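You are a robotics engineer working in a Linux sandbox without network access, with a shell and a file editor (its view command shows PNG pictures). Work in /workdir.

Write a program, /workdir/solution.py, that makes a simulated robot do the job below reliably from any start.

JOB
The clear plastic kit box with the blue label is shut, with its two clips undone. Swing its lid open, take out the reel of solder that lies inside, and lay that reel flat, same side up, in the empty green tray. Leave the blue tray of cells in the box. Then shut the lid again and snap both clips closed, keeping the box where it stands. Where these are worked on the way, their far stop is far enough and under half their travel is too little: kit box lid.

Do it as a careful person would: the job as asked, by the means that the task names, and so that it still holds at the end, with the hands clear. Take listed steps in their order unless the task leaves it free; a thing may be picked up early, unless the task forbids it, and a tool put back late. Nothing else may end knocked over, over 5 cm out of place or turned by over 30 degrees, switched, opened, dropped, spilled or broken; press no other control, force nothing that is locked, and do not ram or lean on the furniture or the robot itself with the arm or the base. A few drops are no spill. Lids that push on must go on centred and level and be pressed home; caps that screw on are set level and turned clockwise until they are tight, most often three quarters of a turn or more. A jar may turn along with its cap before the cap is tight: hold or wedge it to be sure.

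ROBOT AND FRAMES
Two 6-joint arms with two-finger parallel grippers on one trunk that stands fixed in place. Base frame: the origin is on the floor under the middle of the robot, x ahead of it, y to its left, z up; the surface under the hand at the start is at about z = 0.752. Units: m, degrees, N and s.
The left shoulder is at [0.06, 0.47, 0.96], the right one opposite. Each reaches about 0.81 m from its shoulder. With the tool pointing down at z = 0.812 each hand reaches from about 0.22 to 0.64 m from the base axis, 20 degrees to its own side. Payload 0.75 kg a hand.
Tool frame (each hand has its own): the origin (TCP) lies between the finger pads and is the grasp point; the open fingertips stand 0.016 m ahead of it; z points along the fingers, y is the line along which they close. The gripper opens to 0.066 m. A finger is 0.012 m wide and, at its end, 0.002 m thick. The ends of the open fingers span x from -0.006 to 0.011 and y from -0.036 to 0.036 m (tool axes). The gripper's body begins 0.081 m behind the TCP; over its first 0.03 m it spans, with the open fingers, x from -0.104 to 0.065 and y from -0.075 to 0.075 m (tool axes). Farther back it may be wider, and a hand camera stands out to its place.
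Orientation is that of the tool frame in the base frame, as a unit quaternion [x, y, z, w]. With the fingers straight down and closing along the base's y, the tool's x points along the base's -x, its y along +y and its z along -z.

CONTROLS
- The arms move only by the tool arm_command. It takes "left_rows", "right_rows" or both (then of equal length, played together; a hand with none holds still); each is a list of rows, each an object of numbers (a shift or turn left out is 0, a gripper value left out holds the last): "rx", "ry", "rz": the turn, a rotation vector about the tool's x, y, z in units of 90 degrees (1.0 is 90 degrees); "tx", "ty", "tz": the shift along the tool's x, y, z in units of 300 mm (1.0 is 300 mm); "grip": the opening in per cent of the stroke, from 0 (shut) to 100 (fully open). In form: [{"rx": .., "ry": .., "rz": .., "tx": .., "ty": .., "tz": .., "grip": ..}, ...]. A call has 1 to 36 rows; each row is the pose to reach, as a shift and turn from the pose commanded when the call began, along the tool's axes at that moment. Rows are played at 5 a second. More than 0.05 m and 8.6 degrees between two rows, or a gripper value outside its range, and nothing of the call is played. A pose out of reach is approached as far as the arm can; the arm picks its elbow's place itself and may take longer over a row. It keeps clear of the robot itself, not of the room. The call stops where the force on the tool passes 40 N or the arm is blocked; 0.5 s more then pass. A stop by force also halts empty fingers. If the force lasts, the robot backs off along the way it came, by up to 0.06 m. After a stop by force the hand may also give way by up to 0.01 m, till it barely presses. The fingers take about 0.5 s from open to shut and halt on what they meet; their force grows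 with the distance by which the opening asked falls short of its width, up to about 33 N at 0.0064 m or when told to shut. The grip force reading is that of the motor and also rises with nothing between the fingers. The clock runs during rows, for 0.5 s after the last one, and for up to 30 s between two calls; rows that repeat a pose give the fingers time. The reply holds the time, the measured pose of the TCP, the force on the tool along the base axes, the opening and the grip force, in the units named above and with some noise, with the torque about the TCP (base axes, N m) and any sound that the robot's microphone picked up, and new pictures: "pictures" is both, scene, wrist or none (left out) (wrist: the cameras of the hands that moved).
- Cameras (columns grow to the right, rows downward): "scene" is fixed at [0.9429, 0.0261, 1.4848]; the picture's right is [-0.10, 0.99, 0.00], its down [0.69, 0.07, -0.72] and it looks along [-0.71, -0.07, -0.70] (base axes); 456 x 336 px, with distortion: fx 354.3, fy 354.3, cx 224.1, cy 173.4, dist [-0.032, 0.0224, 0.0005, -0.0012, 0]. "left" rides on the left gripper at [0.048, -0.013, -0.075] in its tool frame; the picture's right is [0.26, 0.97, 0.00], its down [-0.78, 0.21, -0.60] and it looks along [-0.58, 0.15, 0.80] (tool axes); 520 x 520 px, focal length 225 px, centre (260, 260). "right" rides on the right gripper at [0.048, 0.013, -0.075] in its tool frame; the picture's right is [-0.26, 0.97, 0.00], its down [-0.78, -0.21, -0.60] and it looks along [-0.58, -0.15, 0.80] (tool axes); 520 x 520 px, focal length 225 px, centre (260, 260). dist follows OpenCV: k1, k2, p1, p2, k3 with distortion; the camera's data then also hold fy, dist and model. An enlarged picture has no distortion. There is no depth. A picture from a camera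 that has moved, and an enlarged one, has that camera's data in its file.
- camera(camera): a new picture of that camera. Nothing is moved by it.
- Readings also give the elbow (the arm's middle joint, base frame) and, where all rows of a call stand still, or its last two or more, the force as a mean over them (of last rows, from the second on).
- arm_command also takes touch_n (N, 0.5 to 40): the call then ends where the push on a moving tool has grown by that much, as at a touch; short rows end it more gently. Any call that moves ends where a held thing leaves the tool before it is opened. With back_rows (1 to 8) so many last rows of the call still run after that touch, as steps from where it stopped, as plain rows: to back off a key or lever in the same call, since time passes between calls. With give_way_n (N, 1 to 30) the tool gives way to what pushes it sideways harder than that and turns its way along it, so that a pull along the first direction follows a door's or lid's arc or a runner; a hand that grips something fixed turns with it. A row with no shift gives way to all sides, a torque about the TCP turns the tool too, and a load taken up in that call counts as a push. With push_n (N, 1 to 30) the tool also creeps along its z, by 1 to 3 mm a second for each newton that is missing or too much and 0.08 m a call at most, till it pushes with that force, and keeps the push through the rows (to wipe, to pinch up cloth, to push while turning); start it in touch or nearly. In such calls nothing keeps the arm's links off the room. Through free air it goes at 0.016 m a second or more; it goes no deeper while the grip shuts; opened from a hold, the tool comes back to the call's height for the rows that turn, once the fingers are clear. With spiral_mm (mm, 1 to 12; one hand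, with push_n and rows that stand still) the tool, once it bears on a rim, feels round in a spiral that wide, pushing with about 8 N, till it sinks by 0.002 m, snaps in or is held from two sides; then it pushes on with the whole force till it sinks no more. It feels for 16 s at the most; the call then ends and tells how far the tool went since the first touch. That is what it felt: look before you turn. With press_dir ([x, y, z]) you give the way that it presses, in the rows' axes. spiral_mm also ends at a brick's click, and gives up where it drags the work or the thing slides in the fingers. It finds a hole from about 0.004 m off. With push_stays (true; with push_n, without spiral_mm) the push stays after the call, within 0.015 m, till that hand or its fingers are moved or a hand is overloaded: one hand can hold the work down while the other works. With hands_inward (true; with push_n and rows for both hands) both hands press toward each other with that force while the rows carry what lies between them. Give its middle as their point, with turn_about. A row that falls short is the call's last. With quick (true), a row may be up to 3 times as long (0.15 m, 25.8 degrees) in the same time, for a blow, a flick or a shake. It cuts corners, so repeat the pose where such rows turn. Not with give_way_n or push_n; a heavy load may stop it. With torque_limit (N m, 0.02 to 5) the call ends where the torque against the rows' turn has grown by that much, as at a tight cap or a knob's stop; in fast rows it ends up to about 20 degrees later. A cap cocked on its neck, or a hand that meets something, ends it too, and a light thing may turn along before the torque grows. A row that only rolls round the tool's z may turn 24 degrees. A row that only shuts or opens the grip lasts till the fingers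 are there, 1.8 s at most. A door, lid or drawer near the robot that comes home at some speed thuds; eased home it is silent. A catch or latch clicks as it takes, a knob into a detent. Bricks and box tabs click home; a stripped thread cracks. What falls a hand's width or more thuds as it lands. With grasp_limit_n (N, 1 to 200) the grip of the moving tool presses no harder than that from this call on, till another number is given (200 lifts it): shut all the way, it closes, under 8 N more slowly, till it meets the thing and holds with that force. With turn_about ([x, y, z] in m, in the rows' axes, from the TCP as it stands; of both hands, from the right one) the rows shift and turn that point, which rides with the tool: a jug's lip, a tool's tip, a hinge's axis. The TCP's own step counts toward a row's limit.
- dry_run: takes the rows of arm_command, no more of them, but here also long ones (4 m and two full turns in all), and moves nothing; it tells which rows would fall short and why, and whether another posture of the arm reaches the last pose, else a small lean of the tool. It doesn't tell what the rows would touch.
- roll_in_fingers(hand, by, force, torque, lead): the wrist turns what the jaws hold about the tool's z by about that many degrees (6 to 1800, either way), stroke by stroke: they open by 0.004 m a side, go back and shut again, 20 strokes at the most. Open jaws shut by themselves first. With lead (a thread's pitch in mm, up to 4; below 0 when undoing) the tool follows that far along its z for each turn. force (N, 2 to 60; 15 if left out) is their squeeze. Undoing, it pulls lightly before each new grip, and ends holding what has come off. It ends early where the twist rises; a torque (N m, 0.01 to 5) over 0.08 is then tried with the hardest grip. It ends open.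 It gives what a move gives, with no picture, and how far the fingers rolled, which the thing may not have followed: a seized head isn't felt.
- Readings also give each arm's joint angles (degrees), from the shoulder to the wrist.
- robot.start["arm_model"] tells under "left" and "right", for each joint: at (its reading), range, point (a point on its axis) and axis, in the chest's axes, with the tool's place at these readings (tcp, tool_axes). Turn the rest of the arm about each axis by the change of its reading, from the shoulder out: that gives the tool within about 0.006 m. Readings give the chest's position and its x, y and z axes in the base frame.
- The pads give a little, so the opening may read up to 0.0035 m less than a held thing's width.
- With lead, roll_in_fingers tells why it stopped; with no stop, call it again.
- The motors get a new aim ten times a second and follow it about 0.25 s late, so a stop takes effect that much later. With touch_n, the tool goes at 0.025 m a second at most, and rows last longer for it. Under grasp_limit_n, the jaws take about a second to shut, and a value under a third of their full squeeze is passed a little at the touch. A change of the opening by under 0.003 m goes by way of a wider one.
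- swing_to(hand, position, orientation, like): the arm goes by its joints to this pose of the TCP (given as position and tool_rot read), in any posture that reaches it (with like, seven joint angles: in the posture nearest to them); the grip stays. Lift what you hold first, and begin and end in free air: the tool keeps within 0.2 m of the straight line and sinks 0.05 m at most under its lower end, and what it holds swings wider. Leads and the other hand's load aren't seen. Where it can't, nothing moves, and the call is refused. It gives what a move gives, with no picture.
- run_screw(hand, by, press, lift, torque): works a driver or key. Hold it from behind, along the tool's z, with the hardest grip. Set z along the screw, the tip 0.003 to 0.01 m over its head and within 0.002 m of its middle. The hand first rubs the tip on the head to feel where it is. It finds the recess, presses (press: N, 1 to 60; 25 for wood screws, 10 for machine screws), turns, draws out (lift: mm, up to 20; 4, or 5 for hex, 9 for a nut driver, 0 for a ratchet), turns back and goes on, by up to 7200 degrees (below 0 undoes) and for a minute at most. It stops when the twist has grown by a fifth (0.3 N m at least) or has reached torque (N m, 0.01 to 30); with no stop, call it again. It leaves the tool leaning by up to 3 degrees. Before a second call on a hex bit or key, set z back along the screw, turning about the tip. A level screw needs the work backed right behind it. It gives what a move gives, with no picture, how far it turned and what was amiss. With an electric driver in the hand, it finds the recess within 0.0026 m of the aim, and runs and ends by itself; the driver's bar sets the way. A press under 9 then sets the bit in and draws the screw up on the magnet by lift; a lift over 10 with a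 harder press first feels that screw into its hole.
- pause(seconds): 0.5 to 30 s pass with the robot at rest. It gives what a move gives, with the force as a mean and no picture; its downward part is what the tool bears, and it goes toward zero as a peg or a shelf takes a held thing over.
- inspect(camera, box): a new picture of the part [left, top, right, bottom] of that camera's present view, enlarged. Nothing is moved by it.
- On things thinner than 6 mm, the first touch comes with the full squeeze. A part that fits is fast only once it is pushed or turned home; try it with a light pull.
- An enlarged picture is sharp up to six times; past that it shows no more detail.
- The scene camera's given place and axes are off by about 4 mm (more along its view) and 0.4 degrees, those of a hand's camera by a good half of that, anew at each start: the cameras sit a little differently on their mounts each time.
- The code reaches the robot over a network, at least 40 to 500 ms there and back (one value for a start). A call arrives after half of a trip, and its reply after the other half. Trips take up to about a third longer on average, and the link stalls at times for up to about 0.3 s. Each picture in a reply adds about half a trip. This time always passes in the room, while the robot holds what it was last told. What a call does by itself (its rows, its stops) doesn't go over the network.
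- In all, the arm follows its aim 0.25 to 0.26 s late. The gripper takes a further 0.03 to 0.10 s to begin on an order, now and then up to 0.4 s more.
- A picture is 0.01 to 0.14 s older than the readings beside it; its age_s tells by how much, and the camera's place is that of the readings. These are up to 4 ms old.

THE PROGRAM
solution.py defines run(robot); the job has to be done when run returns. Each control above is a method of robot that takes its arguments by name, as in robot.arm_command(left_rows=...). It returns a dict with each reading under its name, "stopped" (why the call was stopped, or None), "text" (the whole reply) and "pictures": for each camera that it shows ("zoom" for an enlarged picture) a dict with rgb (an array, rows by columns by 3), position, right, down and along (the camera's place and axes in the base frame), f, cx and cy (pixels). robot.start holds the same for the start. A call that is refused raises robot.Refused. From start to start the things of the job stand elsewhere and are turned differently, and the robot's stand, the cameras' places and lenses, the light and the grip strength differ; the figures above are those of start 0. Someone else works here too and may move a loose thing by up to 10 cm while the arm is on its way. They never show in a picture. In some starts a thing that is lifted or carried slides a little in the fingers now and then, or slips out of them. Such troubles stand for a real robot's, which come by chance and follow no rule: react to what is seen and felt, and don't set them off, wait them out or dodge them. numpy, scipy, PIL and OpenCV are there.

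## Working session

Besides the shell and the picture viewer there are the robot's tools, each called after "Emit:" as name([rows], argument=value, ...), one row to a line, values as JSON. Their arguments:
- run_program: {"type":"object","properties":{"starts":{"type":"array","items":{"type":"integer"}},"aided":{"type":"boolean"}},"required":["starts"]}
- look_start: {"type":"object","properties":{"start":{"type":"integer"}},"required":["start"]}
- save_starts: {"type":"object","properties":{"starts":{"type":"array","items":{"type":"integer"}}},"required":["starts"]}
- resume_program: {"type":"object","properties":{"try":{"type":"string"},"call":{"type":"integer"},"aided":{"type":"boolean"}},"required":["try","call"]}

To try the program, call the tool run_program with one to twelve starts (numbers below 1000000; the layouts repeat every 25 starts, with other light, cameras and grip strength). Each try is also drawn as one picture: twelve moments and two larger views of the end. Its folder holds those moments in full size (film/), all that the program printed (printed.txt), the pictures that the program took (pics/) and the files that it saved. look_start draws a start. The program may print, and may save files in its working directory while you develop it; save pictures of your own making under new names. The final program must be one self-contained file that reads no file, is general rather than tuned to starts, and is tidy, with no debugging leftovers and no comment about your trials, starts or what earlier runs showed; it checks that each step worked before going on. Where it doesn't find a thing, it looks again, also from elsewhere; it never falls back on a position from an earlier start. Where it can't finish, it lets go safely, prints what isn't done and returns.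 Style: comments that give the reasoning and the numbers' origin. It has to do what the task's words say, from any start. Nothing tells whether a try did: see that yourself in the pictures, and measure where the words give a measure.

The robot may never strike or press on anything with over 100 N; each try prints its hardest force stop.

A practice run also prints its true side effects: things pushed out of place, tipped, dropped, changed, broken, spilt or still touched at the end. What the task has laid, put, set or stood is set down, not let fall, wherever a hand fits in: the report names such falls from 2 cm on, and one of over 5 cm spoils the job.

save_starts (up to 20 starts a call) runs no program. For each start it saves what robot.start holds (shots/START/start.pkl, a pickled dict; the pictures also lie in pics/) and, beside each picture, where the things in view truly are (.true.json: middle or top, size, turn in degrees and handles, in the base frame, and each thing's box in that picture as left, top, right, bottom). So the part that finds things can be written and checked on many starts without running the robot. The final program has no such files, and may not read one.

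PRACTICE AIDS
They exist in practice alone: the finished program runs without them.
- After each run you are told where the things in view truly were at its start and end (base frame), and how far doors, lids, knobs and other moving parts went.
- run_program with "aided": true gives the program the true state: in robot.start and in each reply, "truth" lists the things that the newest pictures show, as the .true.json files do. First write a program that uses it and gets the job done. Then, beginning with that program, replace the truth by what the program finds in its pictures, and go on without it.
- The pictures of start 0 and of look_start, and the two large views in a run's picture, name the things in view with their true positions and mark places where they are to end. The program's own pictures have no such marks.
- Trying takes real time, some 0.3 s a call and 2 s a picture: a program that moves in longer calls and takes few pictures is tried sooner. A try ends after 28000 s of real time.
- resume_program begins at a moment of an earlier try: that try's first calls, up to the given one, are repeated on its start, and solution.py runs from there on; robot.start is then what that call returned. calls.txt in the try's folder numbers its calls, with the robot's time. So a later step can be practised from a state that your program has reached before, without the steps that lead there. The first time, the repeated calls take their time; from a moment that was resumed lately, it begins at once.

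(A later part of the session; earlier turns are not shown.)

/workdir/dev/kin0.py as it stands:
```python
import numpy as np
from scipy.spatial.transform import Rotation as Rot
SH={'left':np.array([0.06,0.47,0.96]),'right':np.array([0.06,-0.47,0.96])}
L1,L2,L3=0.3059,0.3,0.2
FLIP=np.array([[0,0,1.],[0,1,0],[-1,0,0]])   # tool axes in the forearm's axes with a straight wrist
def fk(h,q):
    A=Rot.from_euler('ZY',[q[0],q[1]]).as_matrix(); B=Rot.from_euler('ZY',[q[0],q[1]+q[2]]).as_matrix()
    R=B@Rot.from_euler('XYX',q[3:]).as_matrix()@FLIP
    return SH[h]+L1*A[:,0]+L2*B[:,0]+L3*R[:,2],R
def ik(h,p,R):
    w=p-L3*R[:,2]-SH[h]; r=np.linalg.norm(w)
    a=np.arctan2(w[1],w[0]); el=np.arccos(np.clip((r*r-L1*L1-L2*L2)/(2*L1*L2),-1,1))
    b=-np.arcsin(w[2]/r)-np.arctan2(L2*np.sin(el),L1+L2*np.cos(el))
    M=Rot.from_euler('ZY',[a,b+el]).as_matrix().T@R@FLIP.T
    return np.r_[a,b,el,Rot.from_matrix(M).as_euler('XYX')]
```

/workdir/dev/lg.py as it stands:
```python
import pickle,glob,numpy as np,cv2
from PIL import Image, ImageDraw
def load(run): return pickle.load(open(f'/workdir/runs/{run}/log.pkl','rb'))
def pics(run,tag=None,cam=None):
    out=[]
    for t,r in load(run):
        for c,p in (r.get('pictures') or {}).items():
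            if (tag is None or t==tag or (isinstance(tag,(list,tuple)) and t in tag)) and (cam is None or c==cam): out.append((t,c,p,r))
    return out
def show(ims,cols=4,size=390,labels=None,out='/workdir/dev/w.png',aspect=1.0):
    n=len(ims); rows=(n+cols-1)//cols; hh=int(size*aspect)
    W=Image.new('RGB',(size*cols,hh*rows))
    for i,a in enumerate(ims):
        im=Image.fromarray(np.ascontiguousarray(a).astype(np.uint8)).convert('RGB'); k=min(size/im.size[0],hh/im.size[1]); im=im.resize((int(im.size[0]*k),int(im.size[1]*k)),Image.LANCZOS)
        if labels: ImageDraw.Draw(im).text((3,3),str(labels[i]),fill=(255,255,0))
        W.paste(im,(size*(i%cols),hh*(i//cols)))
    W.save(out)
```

View /workdir/dev/w.png

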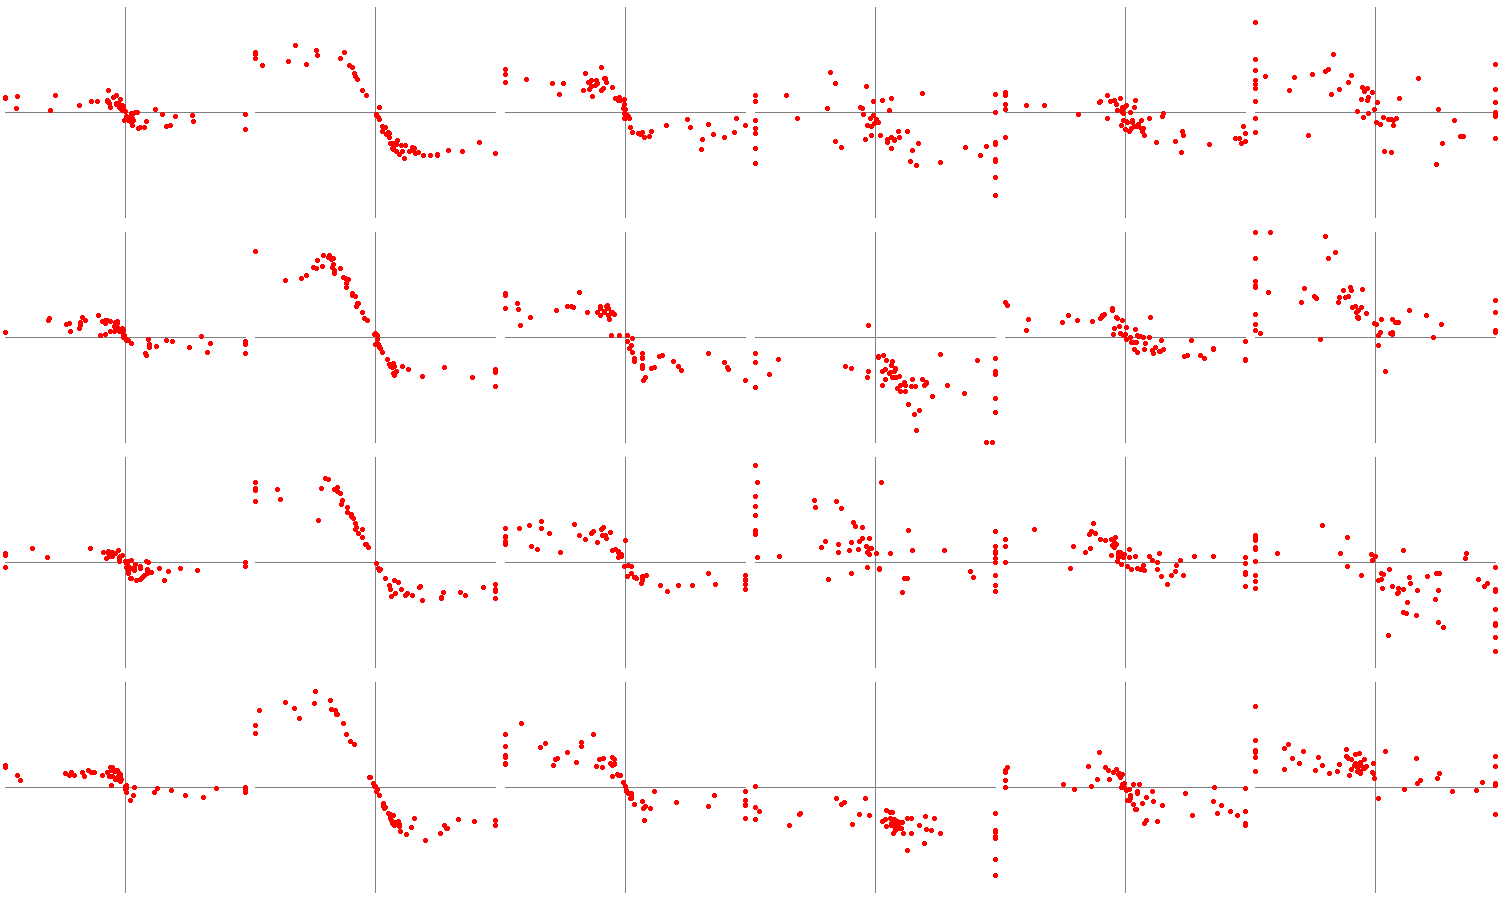

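```bash
cd /workdir/dev; cat >> kin0.py <<'E'
def jac(h,q):
    p,R=fk(h,q); J=np.zeros((6,6))
    for j in range(6):
        d=q.copy(); d[j]+=1e-5; p2,R2=fk(h,d); J[:3,j]=(p2-p)/1e-5; J[3:,j]=Rot.from_matrix(R2@R.T).as_rotvec()/1e-5
    return J
E
cat > c9.py <<'E'
from kin0 import *; import pickle
np.set_printoptions(precision=2,suppress=True,linewidth=190)
from PIL import Image, ImageDraw
im=Image.new('RGB',(1500,700),'white'); D=ImageDraw.Draw(im)
for n,(s,h) in enumerate([(0,'right'),(0,'left'),(13,'right'),(13,'left')]):
    st,rec=pickle.load(open(f'../runs/007_start{s}/id.pkl','rb'))
    P=lambda r:(np.array(r[h+'_position']),Rot.from_quat(r[h+'_tool_rot']).as_matrix())
    qc=np.array([ik(h,*C[h]) for C,a,b in rec]); qm=np.array([ik(h,*P(a)) for C,a,b in rec])
    tau=np.array([-jac(h,q).T@np.r_[a[h+'_force'],a[h+'_wrist_torque']] for q,(C,a,b) in zip(qm,rec)])
    l=np.degrees(qc-qm); dq=np.degrees(np.diff(qm,axis=0,prepend=qm[:1]))
    print(s,h)
    for j in range(6):
        k,c=np.polyfit(tau[:,j],l[:,j],1); up=dq[:,j]>0.5; dn=dq[:,j]<-0.5
        print('  j',j,'deg/Nm %.3f c %.2f res %.2f | tau up %.2f±%.2f dn %.2f±%.2f | lag up %.2f±%.2f dn %.2f±%.2f'%(k,c,np.std(l[:,j]-k*tau[:,j]-c),tau[up,j].mean(),tau[up,j].std(),tau[dn,j].mean(),tau[dn,j].std(),l[up,j].mean(),l[up,j].std(),l[dn,j].mean(),l[dn,j].std()))
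E
python3 c9.py
```

```text
0 right
  j 0 deg/Nm 0.101 c 0.00 res 0.18 | tau up 0.46±0.58 dn -0.28±0.77 | lag up 0.14±0.12 dn -0.21±0.10
  j 1 deg/Nm 0.274 c 0.20 res 0.62 | tau up 0.11±1.21 dn -1.42±1.04 | lag up 0.78±0.07 dn -1.11±0.13
  j 2 deg/Nm 0.127 c -0.05 res 0.18 | tau up 3.22±0.56 dn -4.13±0.56 | lag up 0.37±0.17 dn -0.56±0.13
  j 3 deg/Nm -0.335 c 0.39 res 0.49 | tau up -0.11±0.28 dn 0.19±0.33 | lag up 0.57±0.55 dn 0.18±0.49
  j 4 deg/Nm -0.028 c 0.13 res 0.30 | tau up -0.64±1.44 dn -0.25±1.57 | lag up 0.41±0.27 dn -0.08±0.23
  j 5 deg/Nm -2.890 c -0.19 res 0.49 | tau up -0.06±0.03 dn 0.05±0.07 | lag up 0.08±0.48 dn -0.51±0.52
0 left
  j 0 deg/Nm 0.227 c -0.06 res 0.15 | tau up 0.42±0.22 dn -0.45±0.41 | lag up 0.15±0.10 dn -0.24±0.12
  j 1 deg/Nm 0.138 c -0.26 res 0.83 | tau up -0.64±1.52 dn -1.76±1.88 | lag up 0.72±0.13 dn -1.37±0.18
  j 2 deg/Nm 0.116 c 0.02 res 0.20 | tau up 4.16±1.25 dn -5.33±0.80 | lag up 0.55±0.15 dn -0.60±0.18
  j 3 deg/Nm -0.509 c 0.96 res 0.72 | tau up 0.05±0.09 dn -0.02±0.09 | lag up 0.98±0.48 dn 0.67±0.21
  j 4 deg/Nm -0.036 c -0.03 res 0.29 | tau up -0.66±2.34 dn 1.54±1.96 | lag up 0.19±0.20 dn -0.39±0.16
  j 5 deg/Nm -1.301 c -0.66 res 0.79 | tau up -0.02±0.05 dn 0.03±0.03 | lag up -0.25±0.20 dn -0.79±0.56
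13 right
  j 0 deg/Nm 0.053 c 0.04 res 0.17 | tau up 0.36±0.61 dn 0.02±1.02 | lag up 0.15±0.10 dn -0.14±0.11
  j 1 deg/Nm 0.394 c -0.03 res 0.63 | tau up -0.02±0.73 dn -1.78±0.80 | lag up 0.60±0.10 dn -1.34±0.22
  j 2 deg/Nm 0.138 c -0.03 res 0.15 | tau up 2.70±0.40 dn -3.69±0.53 | lag up 0.40±0.11 dn -0.53±0.17
  j 3 deg/Nm -0.532 c -0.35 res 0.51 | tau up -0.15±0.24 dn 0.19±0.25 | lag up -0.10±0.49 dn -0.60±0.57
  j 4 deg/Nm -0.062 c -0.13 res 0.26 | tau up -0.78±1.42 dn 0.67±1.03 | lag up 0.10±0.19 dn -0.35±0.23
  j 5 deg/Nm -4.074 c 0.39 res 0.51 | tau up -0.03±0.04 dn 0.06±0.02 | lag up 0.64±0.51 dn -0.06±0.52
13 left
  j 0 deg/Nm 0.197 c -0.10 res 0.14 | tau up 0.22±0.32 dn -0.46±0.34 | lag up 0.09±0.06 dn -0.28±0.07
  j 1 deg/Nm 0.194 c 0.05 res 0.85 | tau up -0.25±1.40 dn -1.83±1.88 | lag up 0.79±0.13 dn -1.45±0.21
  j 2 deg/Nm 0.103 c -0.11 res 0.27 | tau up 4.52±1.00 dn -4.84±0.90 | lag up 0.31±0.16 dn -0.71±0.24
  j 3 deg/Nm 0.049 c 0.72 res 0.28 | tau up -0.02±0.13 dn 0.04±0.15 | lag up 0.91±0.31 dn 0.46±0.21
  j 4 deg/Nm -0.062 c 0.06 res 0.32 | tau up -2.28±1.00 dn 1.65±1.73 | lag up 0.36±0.25 dn -0.17±0.16
  j 5 deg/Nm -1.661 c -0.39 res 0.29 | tau up -0.05±0.06 dn 0.02±0.06 | lag up -0.16±0.31 dn -0.58±0.30
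```

```bash
mkdir -p /workdir/src; cd /workdir/src; cat > 10_geom.py <<'E'
import cv2
import numpy as np
from scipy.ndimage import gaussian_filter, map_coordinates
from scipy.optimize import least_squares
from scipy.spatial.transform import Rotation

UP = np.array([0.0, 0.0, 1.0])
DESK = 0.752


class Trouble(Exception):
    """A step can't be finished; the text says what was seen."""


# ---------------------------------------------------------------- geometry

def turn(axes, *degrees):
    return Rotation.from_euler(axes, degrees if len(axes) > 1 else degrees[0], degrees=True).as_matrix()


def spin(vector):
    return Rotation.from_rotvec(vector).as_matrix()


def spin_between(a, b):
    """Rotation vector, in a's axes, that takes orientation a to b."""
    return Rotation.from_matrix(a.T @ b).as_rotvec()


def nearest_rotation(m):
    u, _, v = np.linalg.svd(m)
    return u @ v


def aim(heading, lean):
    """Tool axes with the fingers leaning from straight down toward a heading, closing level."""
    return turn("ZY", heading, -lean) @ np.diag([-1.0, 1.0, -1.0])


def bearing(vector):
    return np.degrees(np.arctan2(vector[1], vector[0]))


def wrap(degrees):
    return (degrees + 180.0) % 360.0 - 180.0

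E
cat > 20_cam.py <<'E'

# ---------------------------------------------------------------- pictures

class View:
    """A picture with the best known place and axes of its camera."""

    def __init__(self, picture, place=None, axes=None):
        self.rgb = np.asarray(picture["rgb"], np.float32)
        self.size = np.array(self.rgb.shape[1::-1])
        self.f = picture["f"]
        # Array indices count from the middle of the first pixel.
        self.centre = np.array([picture["cx"], picture["cy"]]) - 0.5
        self.radial = picture.get("dist", (0.0, 0.0))[:2]
        if place is None:
            place = np.array(picture["position"], float)
            axes = nearest_rotation(np.column_stack([picture[k] for k in ("right", "down", "along")]))
        self.place, self.axes = place, axes

    def stretch(self, xy):
        r2 = np.minimum((xy ** 2).sum(-1, keepdims=True), 2.0)
        return 1 + self.radial[0] * r2 + self.radial[1] * r2 ** 2

    def pixels(self, points):
        seen = (np.asarray(points) - self.place) @ self.axes
        xy = seen[..., :2] / np.maximum(seen[..., 2:], 1e-3)
        return self.centre + self.f * xy * self.stretch(xy)

    def on_level(self, pixels, z):
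        """Where the rays through these pixels meet the level plane at height z."""
        xy = (np.asarray(pixels, float) - self.centre) / self.f
        xy = xy / self.stretch(xy / self.stretch(xy))
        rays = np.concatenate([xy, np.ones_like(xy[..., :1])], -1) @ self.axes.T
        return self.place + rays * (z - self.place[2]) / np.minimum(rays[..., 2:], -1e-3)

    def holds(self, pixels, margin=2):
        return np.all((pixels >= margin) & (pixels <= self.size - 1 - margin), -1)

    def brightness(self):
        """Logarithmic, so that an edge is as strong in dim light as in bright."""
        return gaussian_filter(np.log(self.rgb.max(2) + 12), 0.6)


def sample(channel, pixels):
    return map_coordinates(channel, [pixels[..., 1], pixels[..., 0]], order=1, mode="nearest")


def find_edges(channel, pixels, normals, reach):
    """The steepest rise along each normal within reach: its pixel and its rise per pixel."""
    steps = np.arange(-reach - 0.5, reach + 0.51, 0.5)
    values = sample(channel, pixels[:, None] + steps[None, :, None] * normals[:, None])
    rise = values[:, 2:] - values[:, :-2]
    best = np.clip(rise.argmax(1), 1, rise.shape[1] - 2)
    before, peak, after = (rise[np.arange(len(best)), best + k] for k in (-1, 0, 1))
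    between = np.clip((before - after) / np.minimum(before - 2 * peak + after, -1e-6), -2, 2)
    return pixels + (steps[best + 1] + 0.25 * between)[:, None] * normals, peak


def fit_edges(project, start, spread, stages, steady=None):
    """Fit a model's outline to the edges in a picture.

    project(x) gives the outline's pixels for the unknowns x, and the pixels of points a little
    farther along it; the picture's channel rises to the right of that direction. spread is how
    far each unknown is expected to lie from steady (by default, from start). Each stage is
    (reach in pixels, finder), where finder(pixels, normals, reach) gives edges and weights.
    Returns x and, for each point of the outline, whether an edge was found right on it.
    """
    x = np.array(start, float)
    steady = x.copy() if steady is None else steady
    for reach, finder in stages:
        pixels, ahead = project(x)
        along = ahead - pixels
        along /= np.maximum(np.linalg.norm(along, axis=1, keepdims=True), 1e-9)
        normals = np.column_stack([-along[:, 1], along[:, 0]])
        edges, weights = finder(pixels, normals, reach)
        scatter = max(0.3, reach / 5)

        def misses(x):
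            return ((project(x)[0] - edges) * normals).sum(1)

        def costs(x):
            # Cauchy's loss: a stray edge pulls hardly at all. The prior stays quadratic.
            miss = misses(x) / scatter
            return np.r_[weights * np.sign(miss) * np.sqrt(np.log1p(miss ** 2)), (x - steady) / spread]

        x = least_squares(costs, x, x_scale=spread, max_nfev=15).x
    return x, (weights > 0.3) & (np.abs(misses(x)) < 1.0)


def outline(corners, count, closed=True, inset=0.1):
    """Points along a polygon's sides, clear of its corners, and points 1 mm farther on."""
    corners = np.asarray(corners, float)
    ends = np.roll(corners, -1, 0)
    points, ahead = [], []
    for a, b in list(zip(corners, ends))[:None if closed else -1]:
        points.append(a + (b - a) * np.linspace(inset, 1 - inset, count)[:, None])
        ahead.append(points[-1] + 0.001 * (b - a) / np.linalg.norm(b - a))
    return np.stack([np.vstack(points), np.vstack(ahead)])

E
cat > 30_hand.py <<'E'

# ---------------------------------------------------------------- a hand

# Shoulder to elbow, elbow to wrist and wrist to TCP, as in robot.start["arm_model"].
UPPER_ARM, FOREARM, WRIST = 0.3059, 0.300, 0.200
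STRAIGHT_WRIST = np.array([[0.0, 0.0, 1.0], [0.0, 1.0, 0.0], [-1.0, 0.0, 0.0]])

# Friction makes each joint rest this far behind its command when it last moved up or down
# (waist, shoulder, elbow and the three of the wrist). At the shoulder that is some 2 cm of height.
LAG_RISING = np.radians([0.15, 0.72, 0.42, 0.25, 0.27, 0.27])
LAG_FALLING = np.radians([-0.20, -1.30, -0.60, -0.25, -0.27, -0.27])

# A finger's outline as the hand's camera sees it, in tool axes with y from the finger's pad:
# the outer edge on the camera's side, the end, and the inner edge on the far side.
FINGER_EDGES = np.array([[[14.47, 13.48, -12.0], [9.45, 3.50, 12.0]],
                         [[6.50, 0.03, 15.03], [2.00, 0.03, 15.08]],
                         [[-1.68, 0.22, 12.0], [-20.49, 5.37, -40.0]]]) / 1000
# The two corners of a fingertip. When the hand leans, the first is the upper one.
TIP_TOP = np.array([-0.0006, 0.0, 0.015])
TIP_LOW = np.array([0.0088, 0.0, 0.015])
FULL_GAP = 0.066


class Hand:
    """One arm. Poses that go in and out are true ones, as far as its camera has told them."""

    def __init__(self, robot, name):
        self.robot, self.name = robot, name
        self.side = 1.0 if name == "left" else -1.0
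        self.shoulder = (np.array(robot.start["chest position"], float)
                         + robot.start["arm_model"][name]["point"][1])
        self.lag = np.zeros(6)
        self.shift = np.zeros(3)    # true TCP less the one that is read
        self.twist = np.eye(3)      # true tool axes in those that are read
        self.read(robot.start)
        stated = View(robot.start["pictures"][name])
        self.stated_mount = ((stated.place - self.read_place) @ self.read_axes, self.read_axes.T @ stated.axes)
        self.mount = self.stated_mount

    def read(self, reply):
        self.reply = reply
        self.read_place = np.array(reply[self.name + "_position"], float)
        self.read_axes = Rotation.from_quat(reply[self.name + "_tool_rot"]).as_matrix()
        self.joints = self.joints_for(self.read_place, self.read_axes)
        self.gap = reply[self.name + "_finger_gap"]

    @property
    def place(self):
        return self.read_place + self.shift

    @property
    def axes(self):
        return self.read_axes @ self.twist

    # -- kinematics

    def pose_for(self, joints):
        upper = Rotation.from_euler("ZY", joints[:2]).as_matrix()
        fore = Rotation.from_euler("ZY", [joints[0], joints[1] + joints[2]]).as_matrix()
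        axes = fore @ Rotation.from_euler("XYX", joints[3:]).as_matrix() @ STRAIGHT_WRIST
        return self.shoulder + UPPER_ARM * upper[:, 0] + FOREARM * fore[:, 0] + WRIST * axes[:, 2], axes

    def joints_for(self, place, axes):
        wrist = place - WRIST * axes[:, 2] - self.shoulder
        span = np.linalg.norm(wrist)
        elbow = np.arccos(np.clip((span ** 2 - UPPER_ARM ** 2 - FOREARM ** 2) / (2 * UPPER_ARM * FOREARM), -1, 1))
        waist = np.arctan2(wrist[1], wrist[0])
        lift = -np.arcsin(wrist[2] / span) - np.arctan2(FOREARM * np.sin(elbow), UPPER_ARM + FOREARM * np.cos(elbow))
        fore = Rotation.from_euler("ZY", [waist, lift + elbow]).as_matrix()
        return np.r_[waist, lift, elbow, Rotation.from_matrix(fore.T @ axes @ STRAIGHT_WRIST.T).as_euler("XYX")]

    # -- motion

    def move(self, *poses, step=0.03, grip=None, pressing=False, **options):
        """Go through poses (place, axes) in straight lines, step metres a row.

        Each joint's command leads by its lag, so that the tool keeps to the line. pressing says
        that the last pose lies inside something, so that the arm is meant to end short of it.
        """
        start = self.joints
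        origin, frame = self.pose_for(start + self.lag)
        track = [start]
        place, axes = self.read_place, self.read_axes
        for goal, goal_axes in poses:
            goal, goal_axes = goal - self.shift, goal_axes @ self.twist.T
            swing = spin_between(axes, goal_axes)
            # 4 rad for each metre keeps the turn of a row within the same share of its limit.
            count = int(max(1, np.ceil(np.linalg.norm(goal - place) / step), np.ceil(np.linalg.norm(swing) / min(0.11, 6 * step))))
            for share in np.arange(1, count + 1) / count:
                track.append(self.joints_for(place + (goal - place) * share, axes @ spin(swing * share)))
            place, axes = goal, goal_axes
        track = np.array(track)
        lags, rest = [], start
        lag = np.clip(self.lag, LAG_FALLING, LAG_RISING)
        for joints in track[1:]:
            moving = np.abs(joints - rest) > np.radians(0.04)
            lag = np.where(moving, np.where(joints > rest, LAG_RISING, LAG_FALLING), lag)
            rest = np.where(moving, joints, rest)
            lags.append(lag)
        # The first row only takes up the slack; else the joints would set off one after another.
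        commands = track + np.array(lags[:1] + lags)
        rows = []
        for command in commands:
            place, axes = self.pose_for(command)
            values = np.r_[(place - origin) @ frame / 0.3, spin_between(frame, axes) / (np.pi / 2)]
            rows.append(dict(zip(("tx", "ty", "tz", "rx", "ry", "rz"), map(float, values))))
            if grip is not None:
                rows[-1]["grip"] = float(100 * grip / FULL_GAP)
        self.read(self.robot.arm_command(**{self.name + "_rows": rows}, **options))
        self.lag = commands[-1] - self.joints
        if not pressing:
            moved = np.abs(self.joints - start) > np.radians(0.5)
            self.lag = np.where(moved, lag, np.clip(self.lag, LAG_FALLING, LAG_RISING))
        return self.reply

    def settle(self, place, axes, within=0.001, step=0.03, **options):
        """Go to a pose and correct what is left over."""
        self.move((place, axes), step=step, **options)
        for _ in range(2):
            if np.linalg.norm(self.place - place) > within:
                self.move((place, axes), step=0.01)

    def set_gap(self, gap, **options):
        self.read(self.robot.arm_command(**{self.name + "_rows": [{"grip": float(100 * gap / FULL_GAP)}]}, **options))

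    # -- the hand's camera

    def view_of(self, picture):
        return View(picture, self.place + self.axes @ self.mount[0], self.axes @ self.mount[1])

    def look(self, at=None):
        """A picture from rest; with points at, enlarged to the part round them."""
        self.read(self.robot.pause(seconds=0.5))
        if at is None:
            return self.view_of(self.robot.camera(camera=self.name)["pictures"][self.name])
        whole = self.view_of(self.robot.start["pictures"][self.name])
        return self.view_of(enlarge(self.robot, self.name, whole, at))

    def finger_outline(self, gap):
        sides = []
        for sign in (-1, 1):
            for edge, count in zip((FINGER_EDGES + [0, gap / 2, 0]) * [1, sign, 1], (12, 4, 14)):
                sides.append(outline(edge[::sign], count, closed=False, inset=0))
        return np.concatenate(sides, 1)

    def calibrate(self, pictures):
        """Find how the camera sits on the hand from the open fingers, dark against any ground."""
        views = [View(picture) for picture in pictures]
        channels = [view.brightness() for view in views]
        points = self.finger_outline(FULL_GAP)
        view = views[0]

        def project(x):
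            view.place, view.axes = self.stated_mount[0] + x[:3], spin(x[3:]) @ self.stated_mount[1]
            return np.tile(view.pixels(points), (1, len(views), 1))

        def finder(pixels, normals, reach):
            found = [find_edges(*part, reach) for part in
                     zip(channels, np.split(pixels, len(views)), np.split(normals, len(views)))]
            edges, rise = (np.concatenate(part) for part in zip(*found))
            return edges, np.clip(rise / 0.3, 0, 1)

        # The task gives the mount's errors as some 2.5 mm and 0.25 degrees.
        x, hits = fit_edges(project, np.zeros(6), np.array([0.003] * 3 + [0.004] * 3),
                            [(reach, finder) for reach in (18, 14, 9, 5, 3, 3)])
        self.mount = (self.stated_mount[0] + x[:3], spin(x[3:]) @ self.stated_mount[1])
        return hits.mean()


def enlarge(robot, camera, whole, points):
    """The part of a camera's view that holds these points, with room for the errors of the readings."""
    pixels = np.clip(whole.pixels(points), 0, whole.size)
    middle = (pixels.min(0) + pixels.max(0)) / 2
    # Six times is the most that still adds detail.
    share = np.clip(((np.ptp(pixels, axis=0) + 0.11 * whole.size) / whole.size).max(), 1 / 6, 0.9)
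    corner = np.clip(middle - share * whole.size / 2, 0, (1 - share) * whole.size)
    box = np.r_[corner, corner + share * whole.size]
    return robot.inspect(camera=camera, box=[int(v) for v in box])["pictures"]["zoom"]

E
cat > 40_box.py <<'E'

# ---------------------------------------------------------------- the kit box

# The box's own frame: the origin is the middle of the label on the shut lid, x runs along the
# hinge and y from the clips to the hinge. Sizes are measured in enlarged pictures.
LABEL_HEIGHT = DESK + 0.0405
LABEL = np.array([[-1, -1, 0], [1, -1, 0], [1, 1, 0], [-1, 1, 0]]) * [0.047, 0.0254, 0]
HINGE = np.array([0.0, 0.0825, -0.0075])
CLIP_X = 0.047


class Box:
    def __init__(self, place, yaw):
        self.place, self.yaw = np.array([place[0], place[1], LABEL_HEIGHT]), yaw

    def at(self, points, lid=0.0):
        """Points of the box, or of its lid when that is open by so many degrees, in the base frame."""
        points = (np.asarray(points, float) - HINGE) @ turn("x", -lid).T + HINGE
        return self.place + points @ turn("z", self.yaw).T


def blue_patches(view):
    """The filled outlines of the label's blue, the largest first."""
    red, green, blue = np.moveaxis(cv2.GaussianBlur(view.rgb, (0, 0), 0.8), 2, 0)
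    mask = ((blue - red) > 0.2 * (blue + red) + 8) & (blue > green)
    patches, _ = cv2.findContours(mask.astype(np.uint8), cv2.RETR_EXTERNAL, cv2.CHAIN_APPROX_NONE)
    return [cv2.convexHull(p)[:, 0] for p in sorted(patches, key=cv2.contourArea, reverse=True)[:6] if len(p) > 20]


def label_stages(view, patch):
    """Edge finders for the label: first on its filled patch, which hides the print, then finely."""
    filled = np.ones(view.rgb.shape[:2], np.float32)
    cv2.fillConvexPoly(filled, patch, 0.0)
    filled = gaussian_filter(filled, 1.0)
    red = gaussian_filter(view.rgb[..., 0], 0.6)
    ink = np.percentile(red[filled < 0.5], 30)

    def against_lid(edges, normals):
        # Beside a true edge of the label lies the white lid, not a finger or the picture's rim.
        return view.holds(edges, 3) * (sample(red, edges + 3 * normals) > 1.5 * ink + 10)

    def coarse(pixels, normals, reach):
        edges, rise = find_edges(filled, pixels, normals, reach)
        return edges, (rise > 0.1) * against_lid(edges, normals)

    def fine(pixels, normals, reach):
        edges, rise = find_edges(red, pixels, normals, reach)
        return edges, (rise > 3) * against_lid(edges, normals)

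    size = np.sqrt(cv2.contourArea(patch))
    return [(max(3, size * share), coarse) for share in (0.4, 0.25, 0.12, 0.05)] + [(2.5, fine), (2, fine)]


def label_seen(hits):
    """Whether a good part of each of the label's four sides was found."""
    return hits.reshape(4, -1).mean(1).min() >= 0.3 and hits.mean() >= 0.6


def sight_label(hand, box, lid=0.0):
    """Correct the hand's pose by the label. Returns whether the label was found."""
    points = box.at(outline(LABEL[::-1], 24), lid)
    view = hand.look(at=points[0])
    place, axes = hand.read_place, hand.read_axes

    def project(x):
        true_axes = axes @ spin(x[3:])
        view.place, view.axes = place + x[:3] + true_axes @ hand.mount[0], true_axes @ hand.mount[1]
        return view.pixels(points)

    known = np.r_[hand.shift, spin_between(np.eye(3), hand.twist)]
    for patch in blue_patches(view)[:2]:
        # Begin by sliding the camera till the label's middle lies on the patch.
        project(known)
        middle = points[0].mean(0)
        start = known + np.r_[middle - view.on_level(patch.mean(0) * 0 + centre_of(patch), middle[2]), 0, 0, 0]
        x, hits = fit_edges(project, start, np.array([0.015] * 3 + [0.05] * 3), label_stages(view, patch), known)
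        if label_seen(hits):
            hand.shift, hand.twist = x[:3], spin(x[3:])
            return True
    return False


def centre_of(patch):
    moments = cv2.moments(patch)
    return np.array([moments["m10"], moments["m01"]]) / max(moments["m00"], 1e-9)

E
cat > ../dev/rec.py <<'E'

# ======== development wrapper
import pickle, traceback
def note(*a):
    print(*[np.round(x,4) if isinstance(x,(np.ndarray,float)) else x for x in a],file=open('notes.txt','a'))
class Rec:
    def __init__(s,robot):
        s._r=robot; s.start=robot.start; s.Refused=robot.Refused; s.log=[('start',robot.start)]; s.truth={}; s.tag=''; s.n=0; s._t(robot.start)
    def _t(s,rep):
        for t in (rep.get('truth') or []): s.truth[t['name']]=t
    def __getattr__(s,name):
        f=getattr(s._r,name)
        def g(**kw):
            rep=f(**kw); s._t(rep); s.n+=1
            import sys
            fr=sys._getframe(1); names=[]
            while fr and fr.f_code.co_name not in('run','_run'): names.append(fr.f_code.co_name); fr=fr.f_back
            tag=s.tag or '/'.join(names[::-1])
            rep=dict(rep); rep['_call']=(s.n,name,kw); s.log.append((tag,rep))
            if name=='arm_command':
                for h in('left','right'):
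                    if h+'_rows' in kw: note('  #%d'%s.n,tag,h[0],'t',rep['t'],'n',len(kw[h+'_rows']),rep[h+'_position'],'F',rep[h+'_force'],'gap',rep[h+'_finger_gap'],'q',np.round(rep[h+'_joint angles']).astype(int)[[3,4,5,6]],rep['stopped'] or '',[(k,v) for k,v in rep.items() if not k.startswith(('left_','right_','chest','_')) and 'allow' not in k and k not in('stopped','text','t','truth','pictures')] or '')
            return rep
        return g
    def state(s,msg=''):
        s.camera(camera='scene'); T=s.truth
        note(msg,'lid',T['kit box lid']['now'],'clips',[T[k]['now'] for k in sorted(T) if 'clip' in k],'box',T['clear kit box']['centre'],T['clear kit box']['yaw'],'reel',T['reel of solder']['centre'],T['reel of solder']['tilt'])
_run=run
def run(robot):
    r=Rec(robot)
    try: _run(r)
    except Exception:
        note(traceback.format_exc()); raise
    finally: pickle.dump(r.log,open('log.pkl','wb'))
E
cat > ../dev/e6.py <<'E'
def run(robot):
    piv=np.array(robot.truth['kit box lid']['pivot']); box=Box(piv+[-0.0003,-0.0825,0],0.0)
    L,R=Hand(robot,'left'),Hand(robot,'right')
    L.move((np.array([0.40,piv[1]+0.3,1.0]),aim(-30,20)))
    R.move((box.at([0.02,-0.10,0.09]),aim(85,25)))
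    pic=robot.camera(camera='right')['pictures']['right']
    note('cal',R.calibrate([pic,robot.start['pictures']['right']]),R.mount[0]-R.stated_mount[0])
    note('sight',sight_label(R,box),R.shift,np.degrees(spin_between(np.eye(3),R.twist)))
    A=aim(90,55)
    def tip(P,A): return (box.at(P)-A@TIP_TOP,A)
    R.move(tip([0.047,-0.11,0.04],A))
    note('sight',sight_label(R,box),R.shift,np.degrees(spin_between(np.eye(3),R.twist)))
    R.move(tip([0.047,-0.11,0.02],A))
    note('sight',sight_label(R,box),R.shift,np.degrees(spin_between(np.eye(3),R.twist)))
    def go(P,A,**kw):
        g=tip(P,A); R.move(g,**kw); note('   err',(R.place-g[0])*1000)
    go([0.047,-0.108,-0.018],A,grip=0,step=0.01); go([0.047,-0.108,-0.018],A)
    go([0.047,-0.088,-0.018],A,step=0.005); go([0.047,-0.088,-0.018],A,pictures='wrist')
    for a,r,tl in ((3,.171,55),(8,.171,56),(15,.169,60),(25,.165,66),(37,.16,72),(50,.155,80),(65,.15,85)):
        P=HINGE+[0.047,-r*np.cos(np.radians(a)),r*np.sin(np.radians(a))]
        go(P,aim(90,tl),step=0.006,pictures='wrist'); robot.state(a)
    R.move((R.place+[0,-0.025,-0.005],R.axes),step=0.005); robot.state('back')
E
cd ..; cat src/[1-4]*.py dev/e6.py dev/rec.py > solution.py
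```

```text
(no output)
```

Emit:
run_program(starts=[0], aided=true)

```text
start 0: the program ran to its end; ended at 36 s after 31 calls; force stops 0; side effects: kit box clip right is still touched; picture: runs/008_start0/film.png
truly, at the start (base frame, m): kit box lid middle [0.324, 0.008, 0.791], turned to -0.0 degrees (shut 0.0, open 186.0); reel of solder middle [0.36, 0.0, 0.766], turned -90.0 degrees; parts tray top [0.532, -0.007, 0.754], turned -178.0 degrees; right kit box clip middle [0.372, -0.083, 0.787], turned to 80.0 degrees (shut 0.0, open 80.0); sealed controller board pack middle [0.486, -0.259, 0.76], turned 0.0 degrees; ultrasonic sensor middle [0.496, -0.309, 0.759], turned -103.0 degrees; sealed character display pack middle [0.429, -0.364, 0.761], turned 0.0 degrees; sealed diode pack middle [0.503, -0.349, 0.758], turned 0.0 degrees; fresh alkaline cell middle [0.275, 0.042, 0.761], turned 0.0 degrees; fresh alkaline cell middle [0.275, 0.025, 0.761], turned 0.0 degrees; fresh alkaline cell middle [0.275, 0.008, 0.761], turned 0.0 degrees; motion sensor middle [0.569, -0.257, 0.764], turned -34.0 degrees; single-digit display middle [0.557, -0.323, 0.758], turned -2.0 degrees; clear kit box middle [0.325, 0.009, 0.769], turned 0.0 degrees; motor driver board middle [0.556, -0.296, 0.758], turned -6.0 degrees; propeller middle [0.538, -0.357, 0.757], turned 0.0 degrees
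truly, at the end (base frame, m): kit box lid middle [0.324, 0.053, 0.858], turned to 57.5 degrees (shut 0.0, open 186.0); reel of solder middle [0.36, 0.001, 0.766], turned -89.0 degrees; parts tray top [0.532, -0.007, 0.754], turned -178.0 degrees; right kit box clip middle [0.37, -0.001, 0.924], turned to 0.2 degrees (shut 0.0, open 80.0); left kit box clip middle [0.276, -0.001, 0.932], turned to 80.0 degrees (shut 0.0, open 80.0); clear kit box middle [0.325, 0.01, 0.769], turned 1.0 degrees; fresh alkaline cell middle [0.276, -0.008, 0.761], turned 1.0 degrees; fresh alkaline cell middle [0.276, -0.025, 0.761], turned 1.0 degrees; fresh alkaline cell middle [0.275, 0.009, 0.761], turned 1.0 degrees; fresh alkaline cell middle [0.276, -0.042, 0.761], turned 1.0 degrees; fresh alkaline cell middle [0.275, 0.026, 0.761], turned 1.0 degrees; tray of fresh cells middle [0.275, 0.001, 0.76], turned 1.0 degrees; fresh alkaline cell middle [0.275, 0.043, 0.761], turned 1.0 degrees; yellow wire reel middle [0.33, 0.15, 0.763], turned -90.0 degrees; parts tray middle [0.532, -0.007, 0.764], turned -178.0 degrees; pliers middle [0.442, 0.51, 0.758], turned -98.0 degrees
truly, parts that move: kit box lid turns from 0 (shut) to 186 (open) degrees: -0 at the start, -0 to 65.4 on the way, 57.5 at the end; right kit box clip turns from 0 (shut) to 80 (open) degrees: 80 at the start, -0 to 80 on the way, 0.2 at the end; left kit box clip turns from 0 (shut) to 80 (open) degrees: 80 at the start, 80 to 80 on the way, 80 at the end
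```

```bash
cd /workdir; cat $(ls -d runs/* | tail -1)/notes.txt
```

```text
  #1 move l t 3.4 n 13 [0.3985, 0.3884, 0.9986] F [2.4, -0.1, 7.3] gap 0.066 q [118   9  56 -25]  
  #2 move r t 7.0 n 15 [0.3464, -0.093, 0.8824] F [-8.7, -11.2, 1.7] gap 0.0661 q [104  23  40 -54]  
cal 0.8833 [-0.0014  0.0044  0.0012]
sight False [0. 0. 0.] [0. 0. 0.]
  #6 move r t 10.8 n 6 [0.3697, -0.1134, 0.8399] F [2.5, 2.9, 4.0] gap 0.0661 q [ 117   91   44 -135]  
sight False [0. 0. 0.] [0. 0. 0.]
  #9 move r t 13.3 n 2 [0.3734, -0.1137, 0.8228] F [-9.1, -5.8, 5.0] gap 0.0661 q [ 116   94   44 -138]  
sight False [0. 0. 0.] [0. 0. 0.]
  #12 go/move r t 16.1 n 5 [0.3717, -0.1125, 0.7825] F [-8.8, -5.6, 6.6] gap 0.0 q [ 116  100   45 -147]  
   err [ 0.     -0.3686 -0.1122]
  #13 go/move r t 17.1 n 2 [0.3715, -0.1116, 0.7814] F [-9.8, -5.5, 5.8] gap 0.0 q [ 115   99   45 -146]  
   err [-0.2     0.5314 -1.2122]
  #14 go/move r t 18.8 n 5 [0.3716, -0.0934, 0.7809] F [-8.1, -7.7, 6.5] gap 0.0 q [ 113  100   43 -144]  
   err [-0.1    -1.2686 -1.7122]
  #15 go/move r t 19.8 n 2 [0.3719, -0.0909, 0.7829] F [2.0, -2.0, -10.4] gap 0.0 q [ 113  101   43 -144]  
   err [0.2    1.2314 0.2878]
  #16 go/move r t 21.6 n 5 [0.3694, -0.0938, 0.801] F [9.2, 6.5, -11.2] gap 0.0 q [ 114   98   43 -141]  
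   err [-2.3    -1.4029 -1.0616]
3 lid 7.8 clips [80.0, 29.9] box [0.325, 0.009, 0.769] 0.0 reel [0.36, 0.001, 0.766] 1
  #18 go/move r t 23.2 n 4 [0.3728, -0.09, 0.817] F [-3.4, -1.5, -8.4] gap 0.0 q [ 114   97   44 -139]  
   err [1.1    1.1069 0.3109]
8 lid 13.2 clips [80.0, 14.5] box [0.325, 0.009, 0.769] 0.0 reel [0.36, 0.001, 0.766] 1
  #20 go/move r t 25.2 n 5 [0.3738, -0.0846, 0.8379] F [11.1, 8.4, -9.0] gap 0.0 q [ 114  100   46 -140]  [('heard', 'click')]
   err [2.1    0.9318 2.1792]
15 lid 20.4 clips [80.0, -0.0] box [0.325, 0.009, 0.769] 0.0 reel [0.36, 0.001, 0.766] 1
  #22 go/move r t 27.2 n 6 [0.3723, -0.0723, 0.8614] F [-1.3, -2.2, -6.7] gap 0.0 q [ 114  104   51 -142]  
   err [0.6    0.188  1.1151]
25 lid 30.1 clips [80.0, 0.0] box [0.325, 0.009, 0.769] 0.0 reel [0.36, 0.001, 0.766] 1
  #24 go/move r t 29.4 n 7 [0.3722, -0.0521, 0.8853] F [-9.4, -9.9, 6.9] gap 0.0 q [ 112  109   54 -144]  
   err [ 0.5    -0.8671 -0.055 ]
37 lid 40.8 clips [80.0, -0.0] box [0.325, 0.009, 0.769] 0.0 reel [0.36, 0.001, 0.766] 1
  #26 go/move r t 31.6 n 7 [0.3708, -0.0228, 0.9047] F [-8.7, -7.8, 5.6] gap 0.0 q [ 109  116   58 -146]  
   err [-0.9     0.7084 -1.0507]
50 lid 52.8 clips [80.0, -0.0] box [0.325, 0.01, 0.769] 1.0 reel [0.36, 0.001, 0.766] 1
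  #28 go/move r t 34.1 n 8 [0.3713, 0.0128, 0.9219] F [-8.9, -10.0, 4.8] gap 0.0 q [ 103  121   60 -146]  
   err [-0.4     0.188   0.2442]
65 lid 65.4 clips [80.0, 0.2] box [0.325, 0.01, 0.769] 1.0 reel [0.36, 0.001, 0.766] 1
  #30 move r t 36.3 n 7 [0.3708, -0.0125, 0.913] F [10.0, 10.5, -8.2] gap 0.0 q [ 107  120   63 -148]  
back lid 57.5 clips [80.0, 0.2] box [0.325, 0.01, 0.769] 1.0 reel [0.36, 0.001, 0.766] 1
```

```bash
cd /workdir/dev; cat >> lg.py <<'E'
def lib():
    import types
    m=types.ModuleType('m'); src=''.join(open(f).read() for f in sorted(glob.glob('/workdir/src/*.py'))); exec(compile(src,'src','exec'),m.__dict__); return m
def last():
    return sorted(glob.glob('/workdir/runs/*'))[-1].split('/')[-1]
class Replay:
    "feeds logged replies back"
    def __init__(s,run,i=1): s.log=load(run); s.start=s.log[0][1]; s.i=i
    def __getattr__(s,name):
        def g(**kw):
            while s.log[s.i][1]['_call'][1]!=name: s.i+=1
            s.i+=1; return s.log[s.i-1][1]
        return g
E
python3 -c "
from lg import *
P=pics('008_start0',None,'zoom')+pics('008_start0',None,'right')[2:5]
show([p['rgb'] for t,c,p,r in P],6,260,[r['_call'][0] for t,c,p,r in P])
print([r['_call'] for t,c,p,r in P[:3]])
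"
```

```text
[(5, 'inspect', {'camera': 'right', 'box': [219, 126, 383, 290]}), (8, 'inspect', {'camera': 'right', 'box': [229, 95, 403, 269]}), (11, 'inspect', {'camera': 'right', 'box': [240, 113, 416, 289]})]
```

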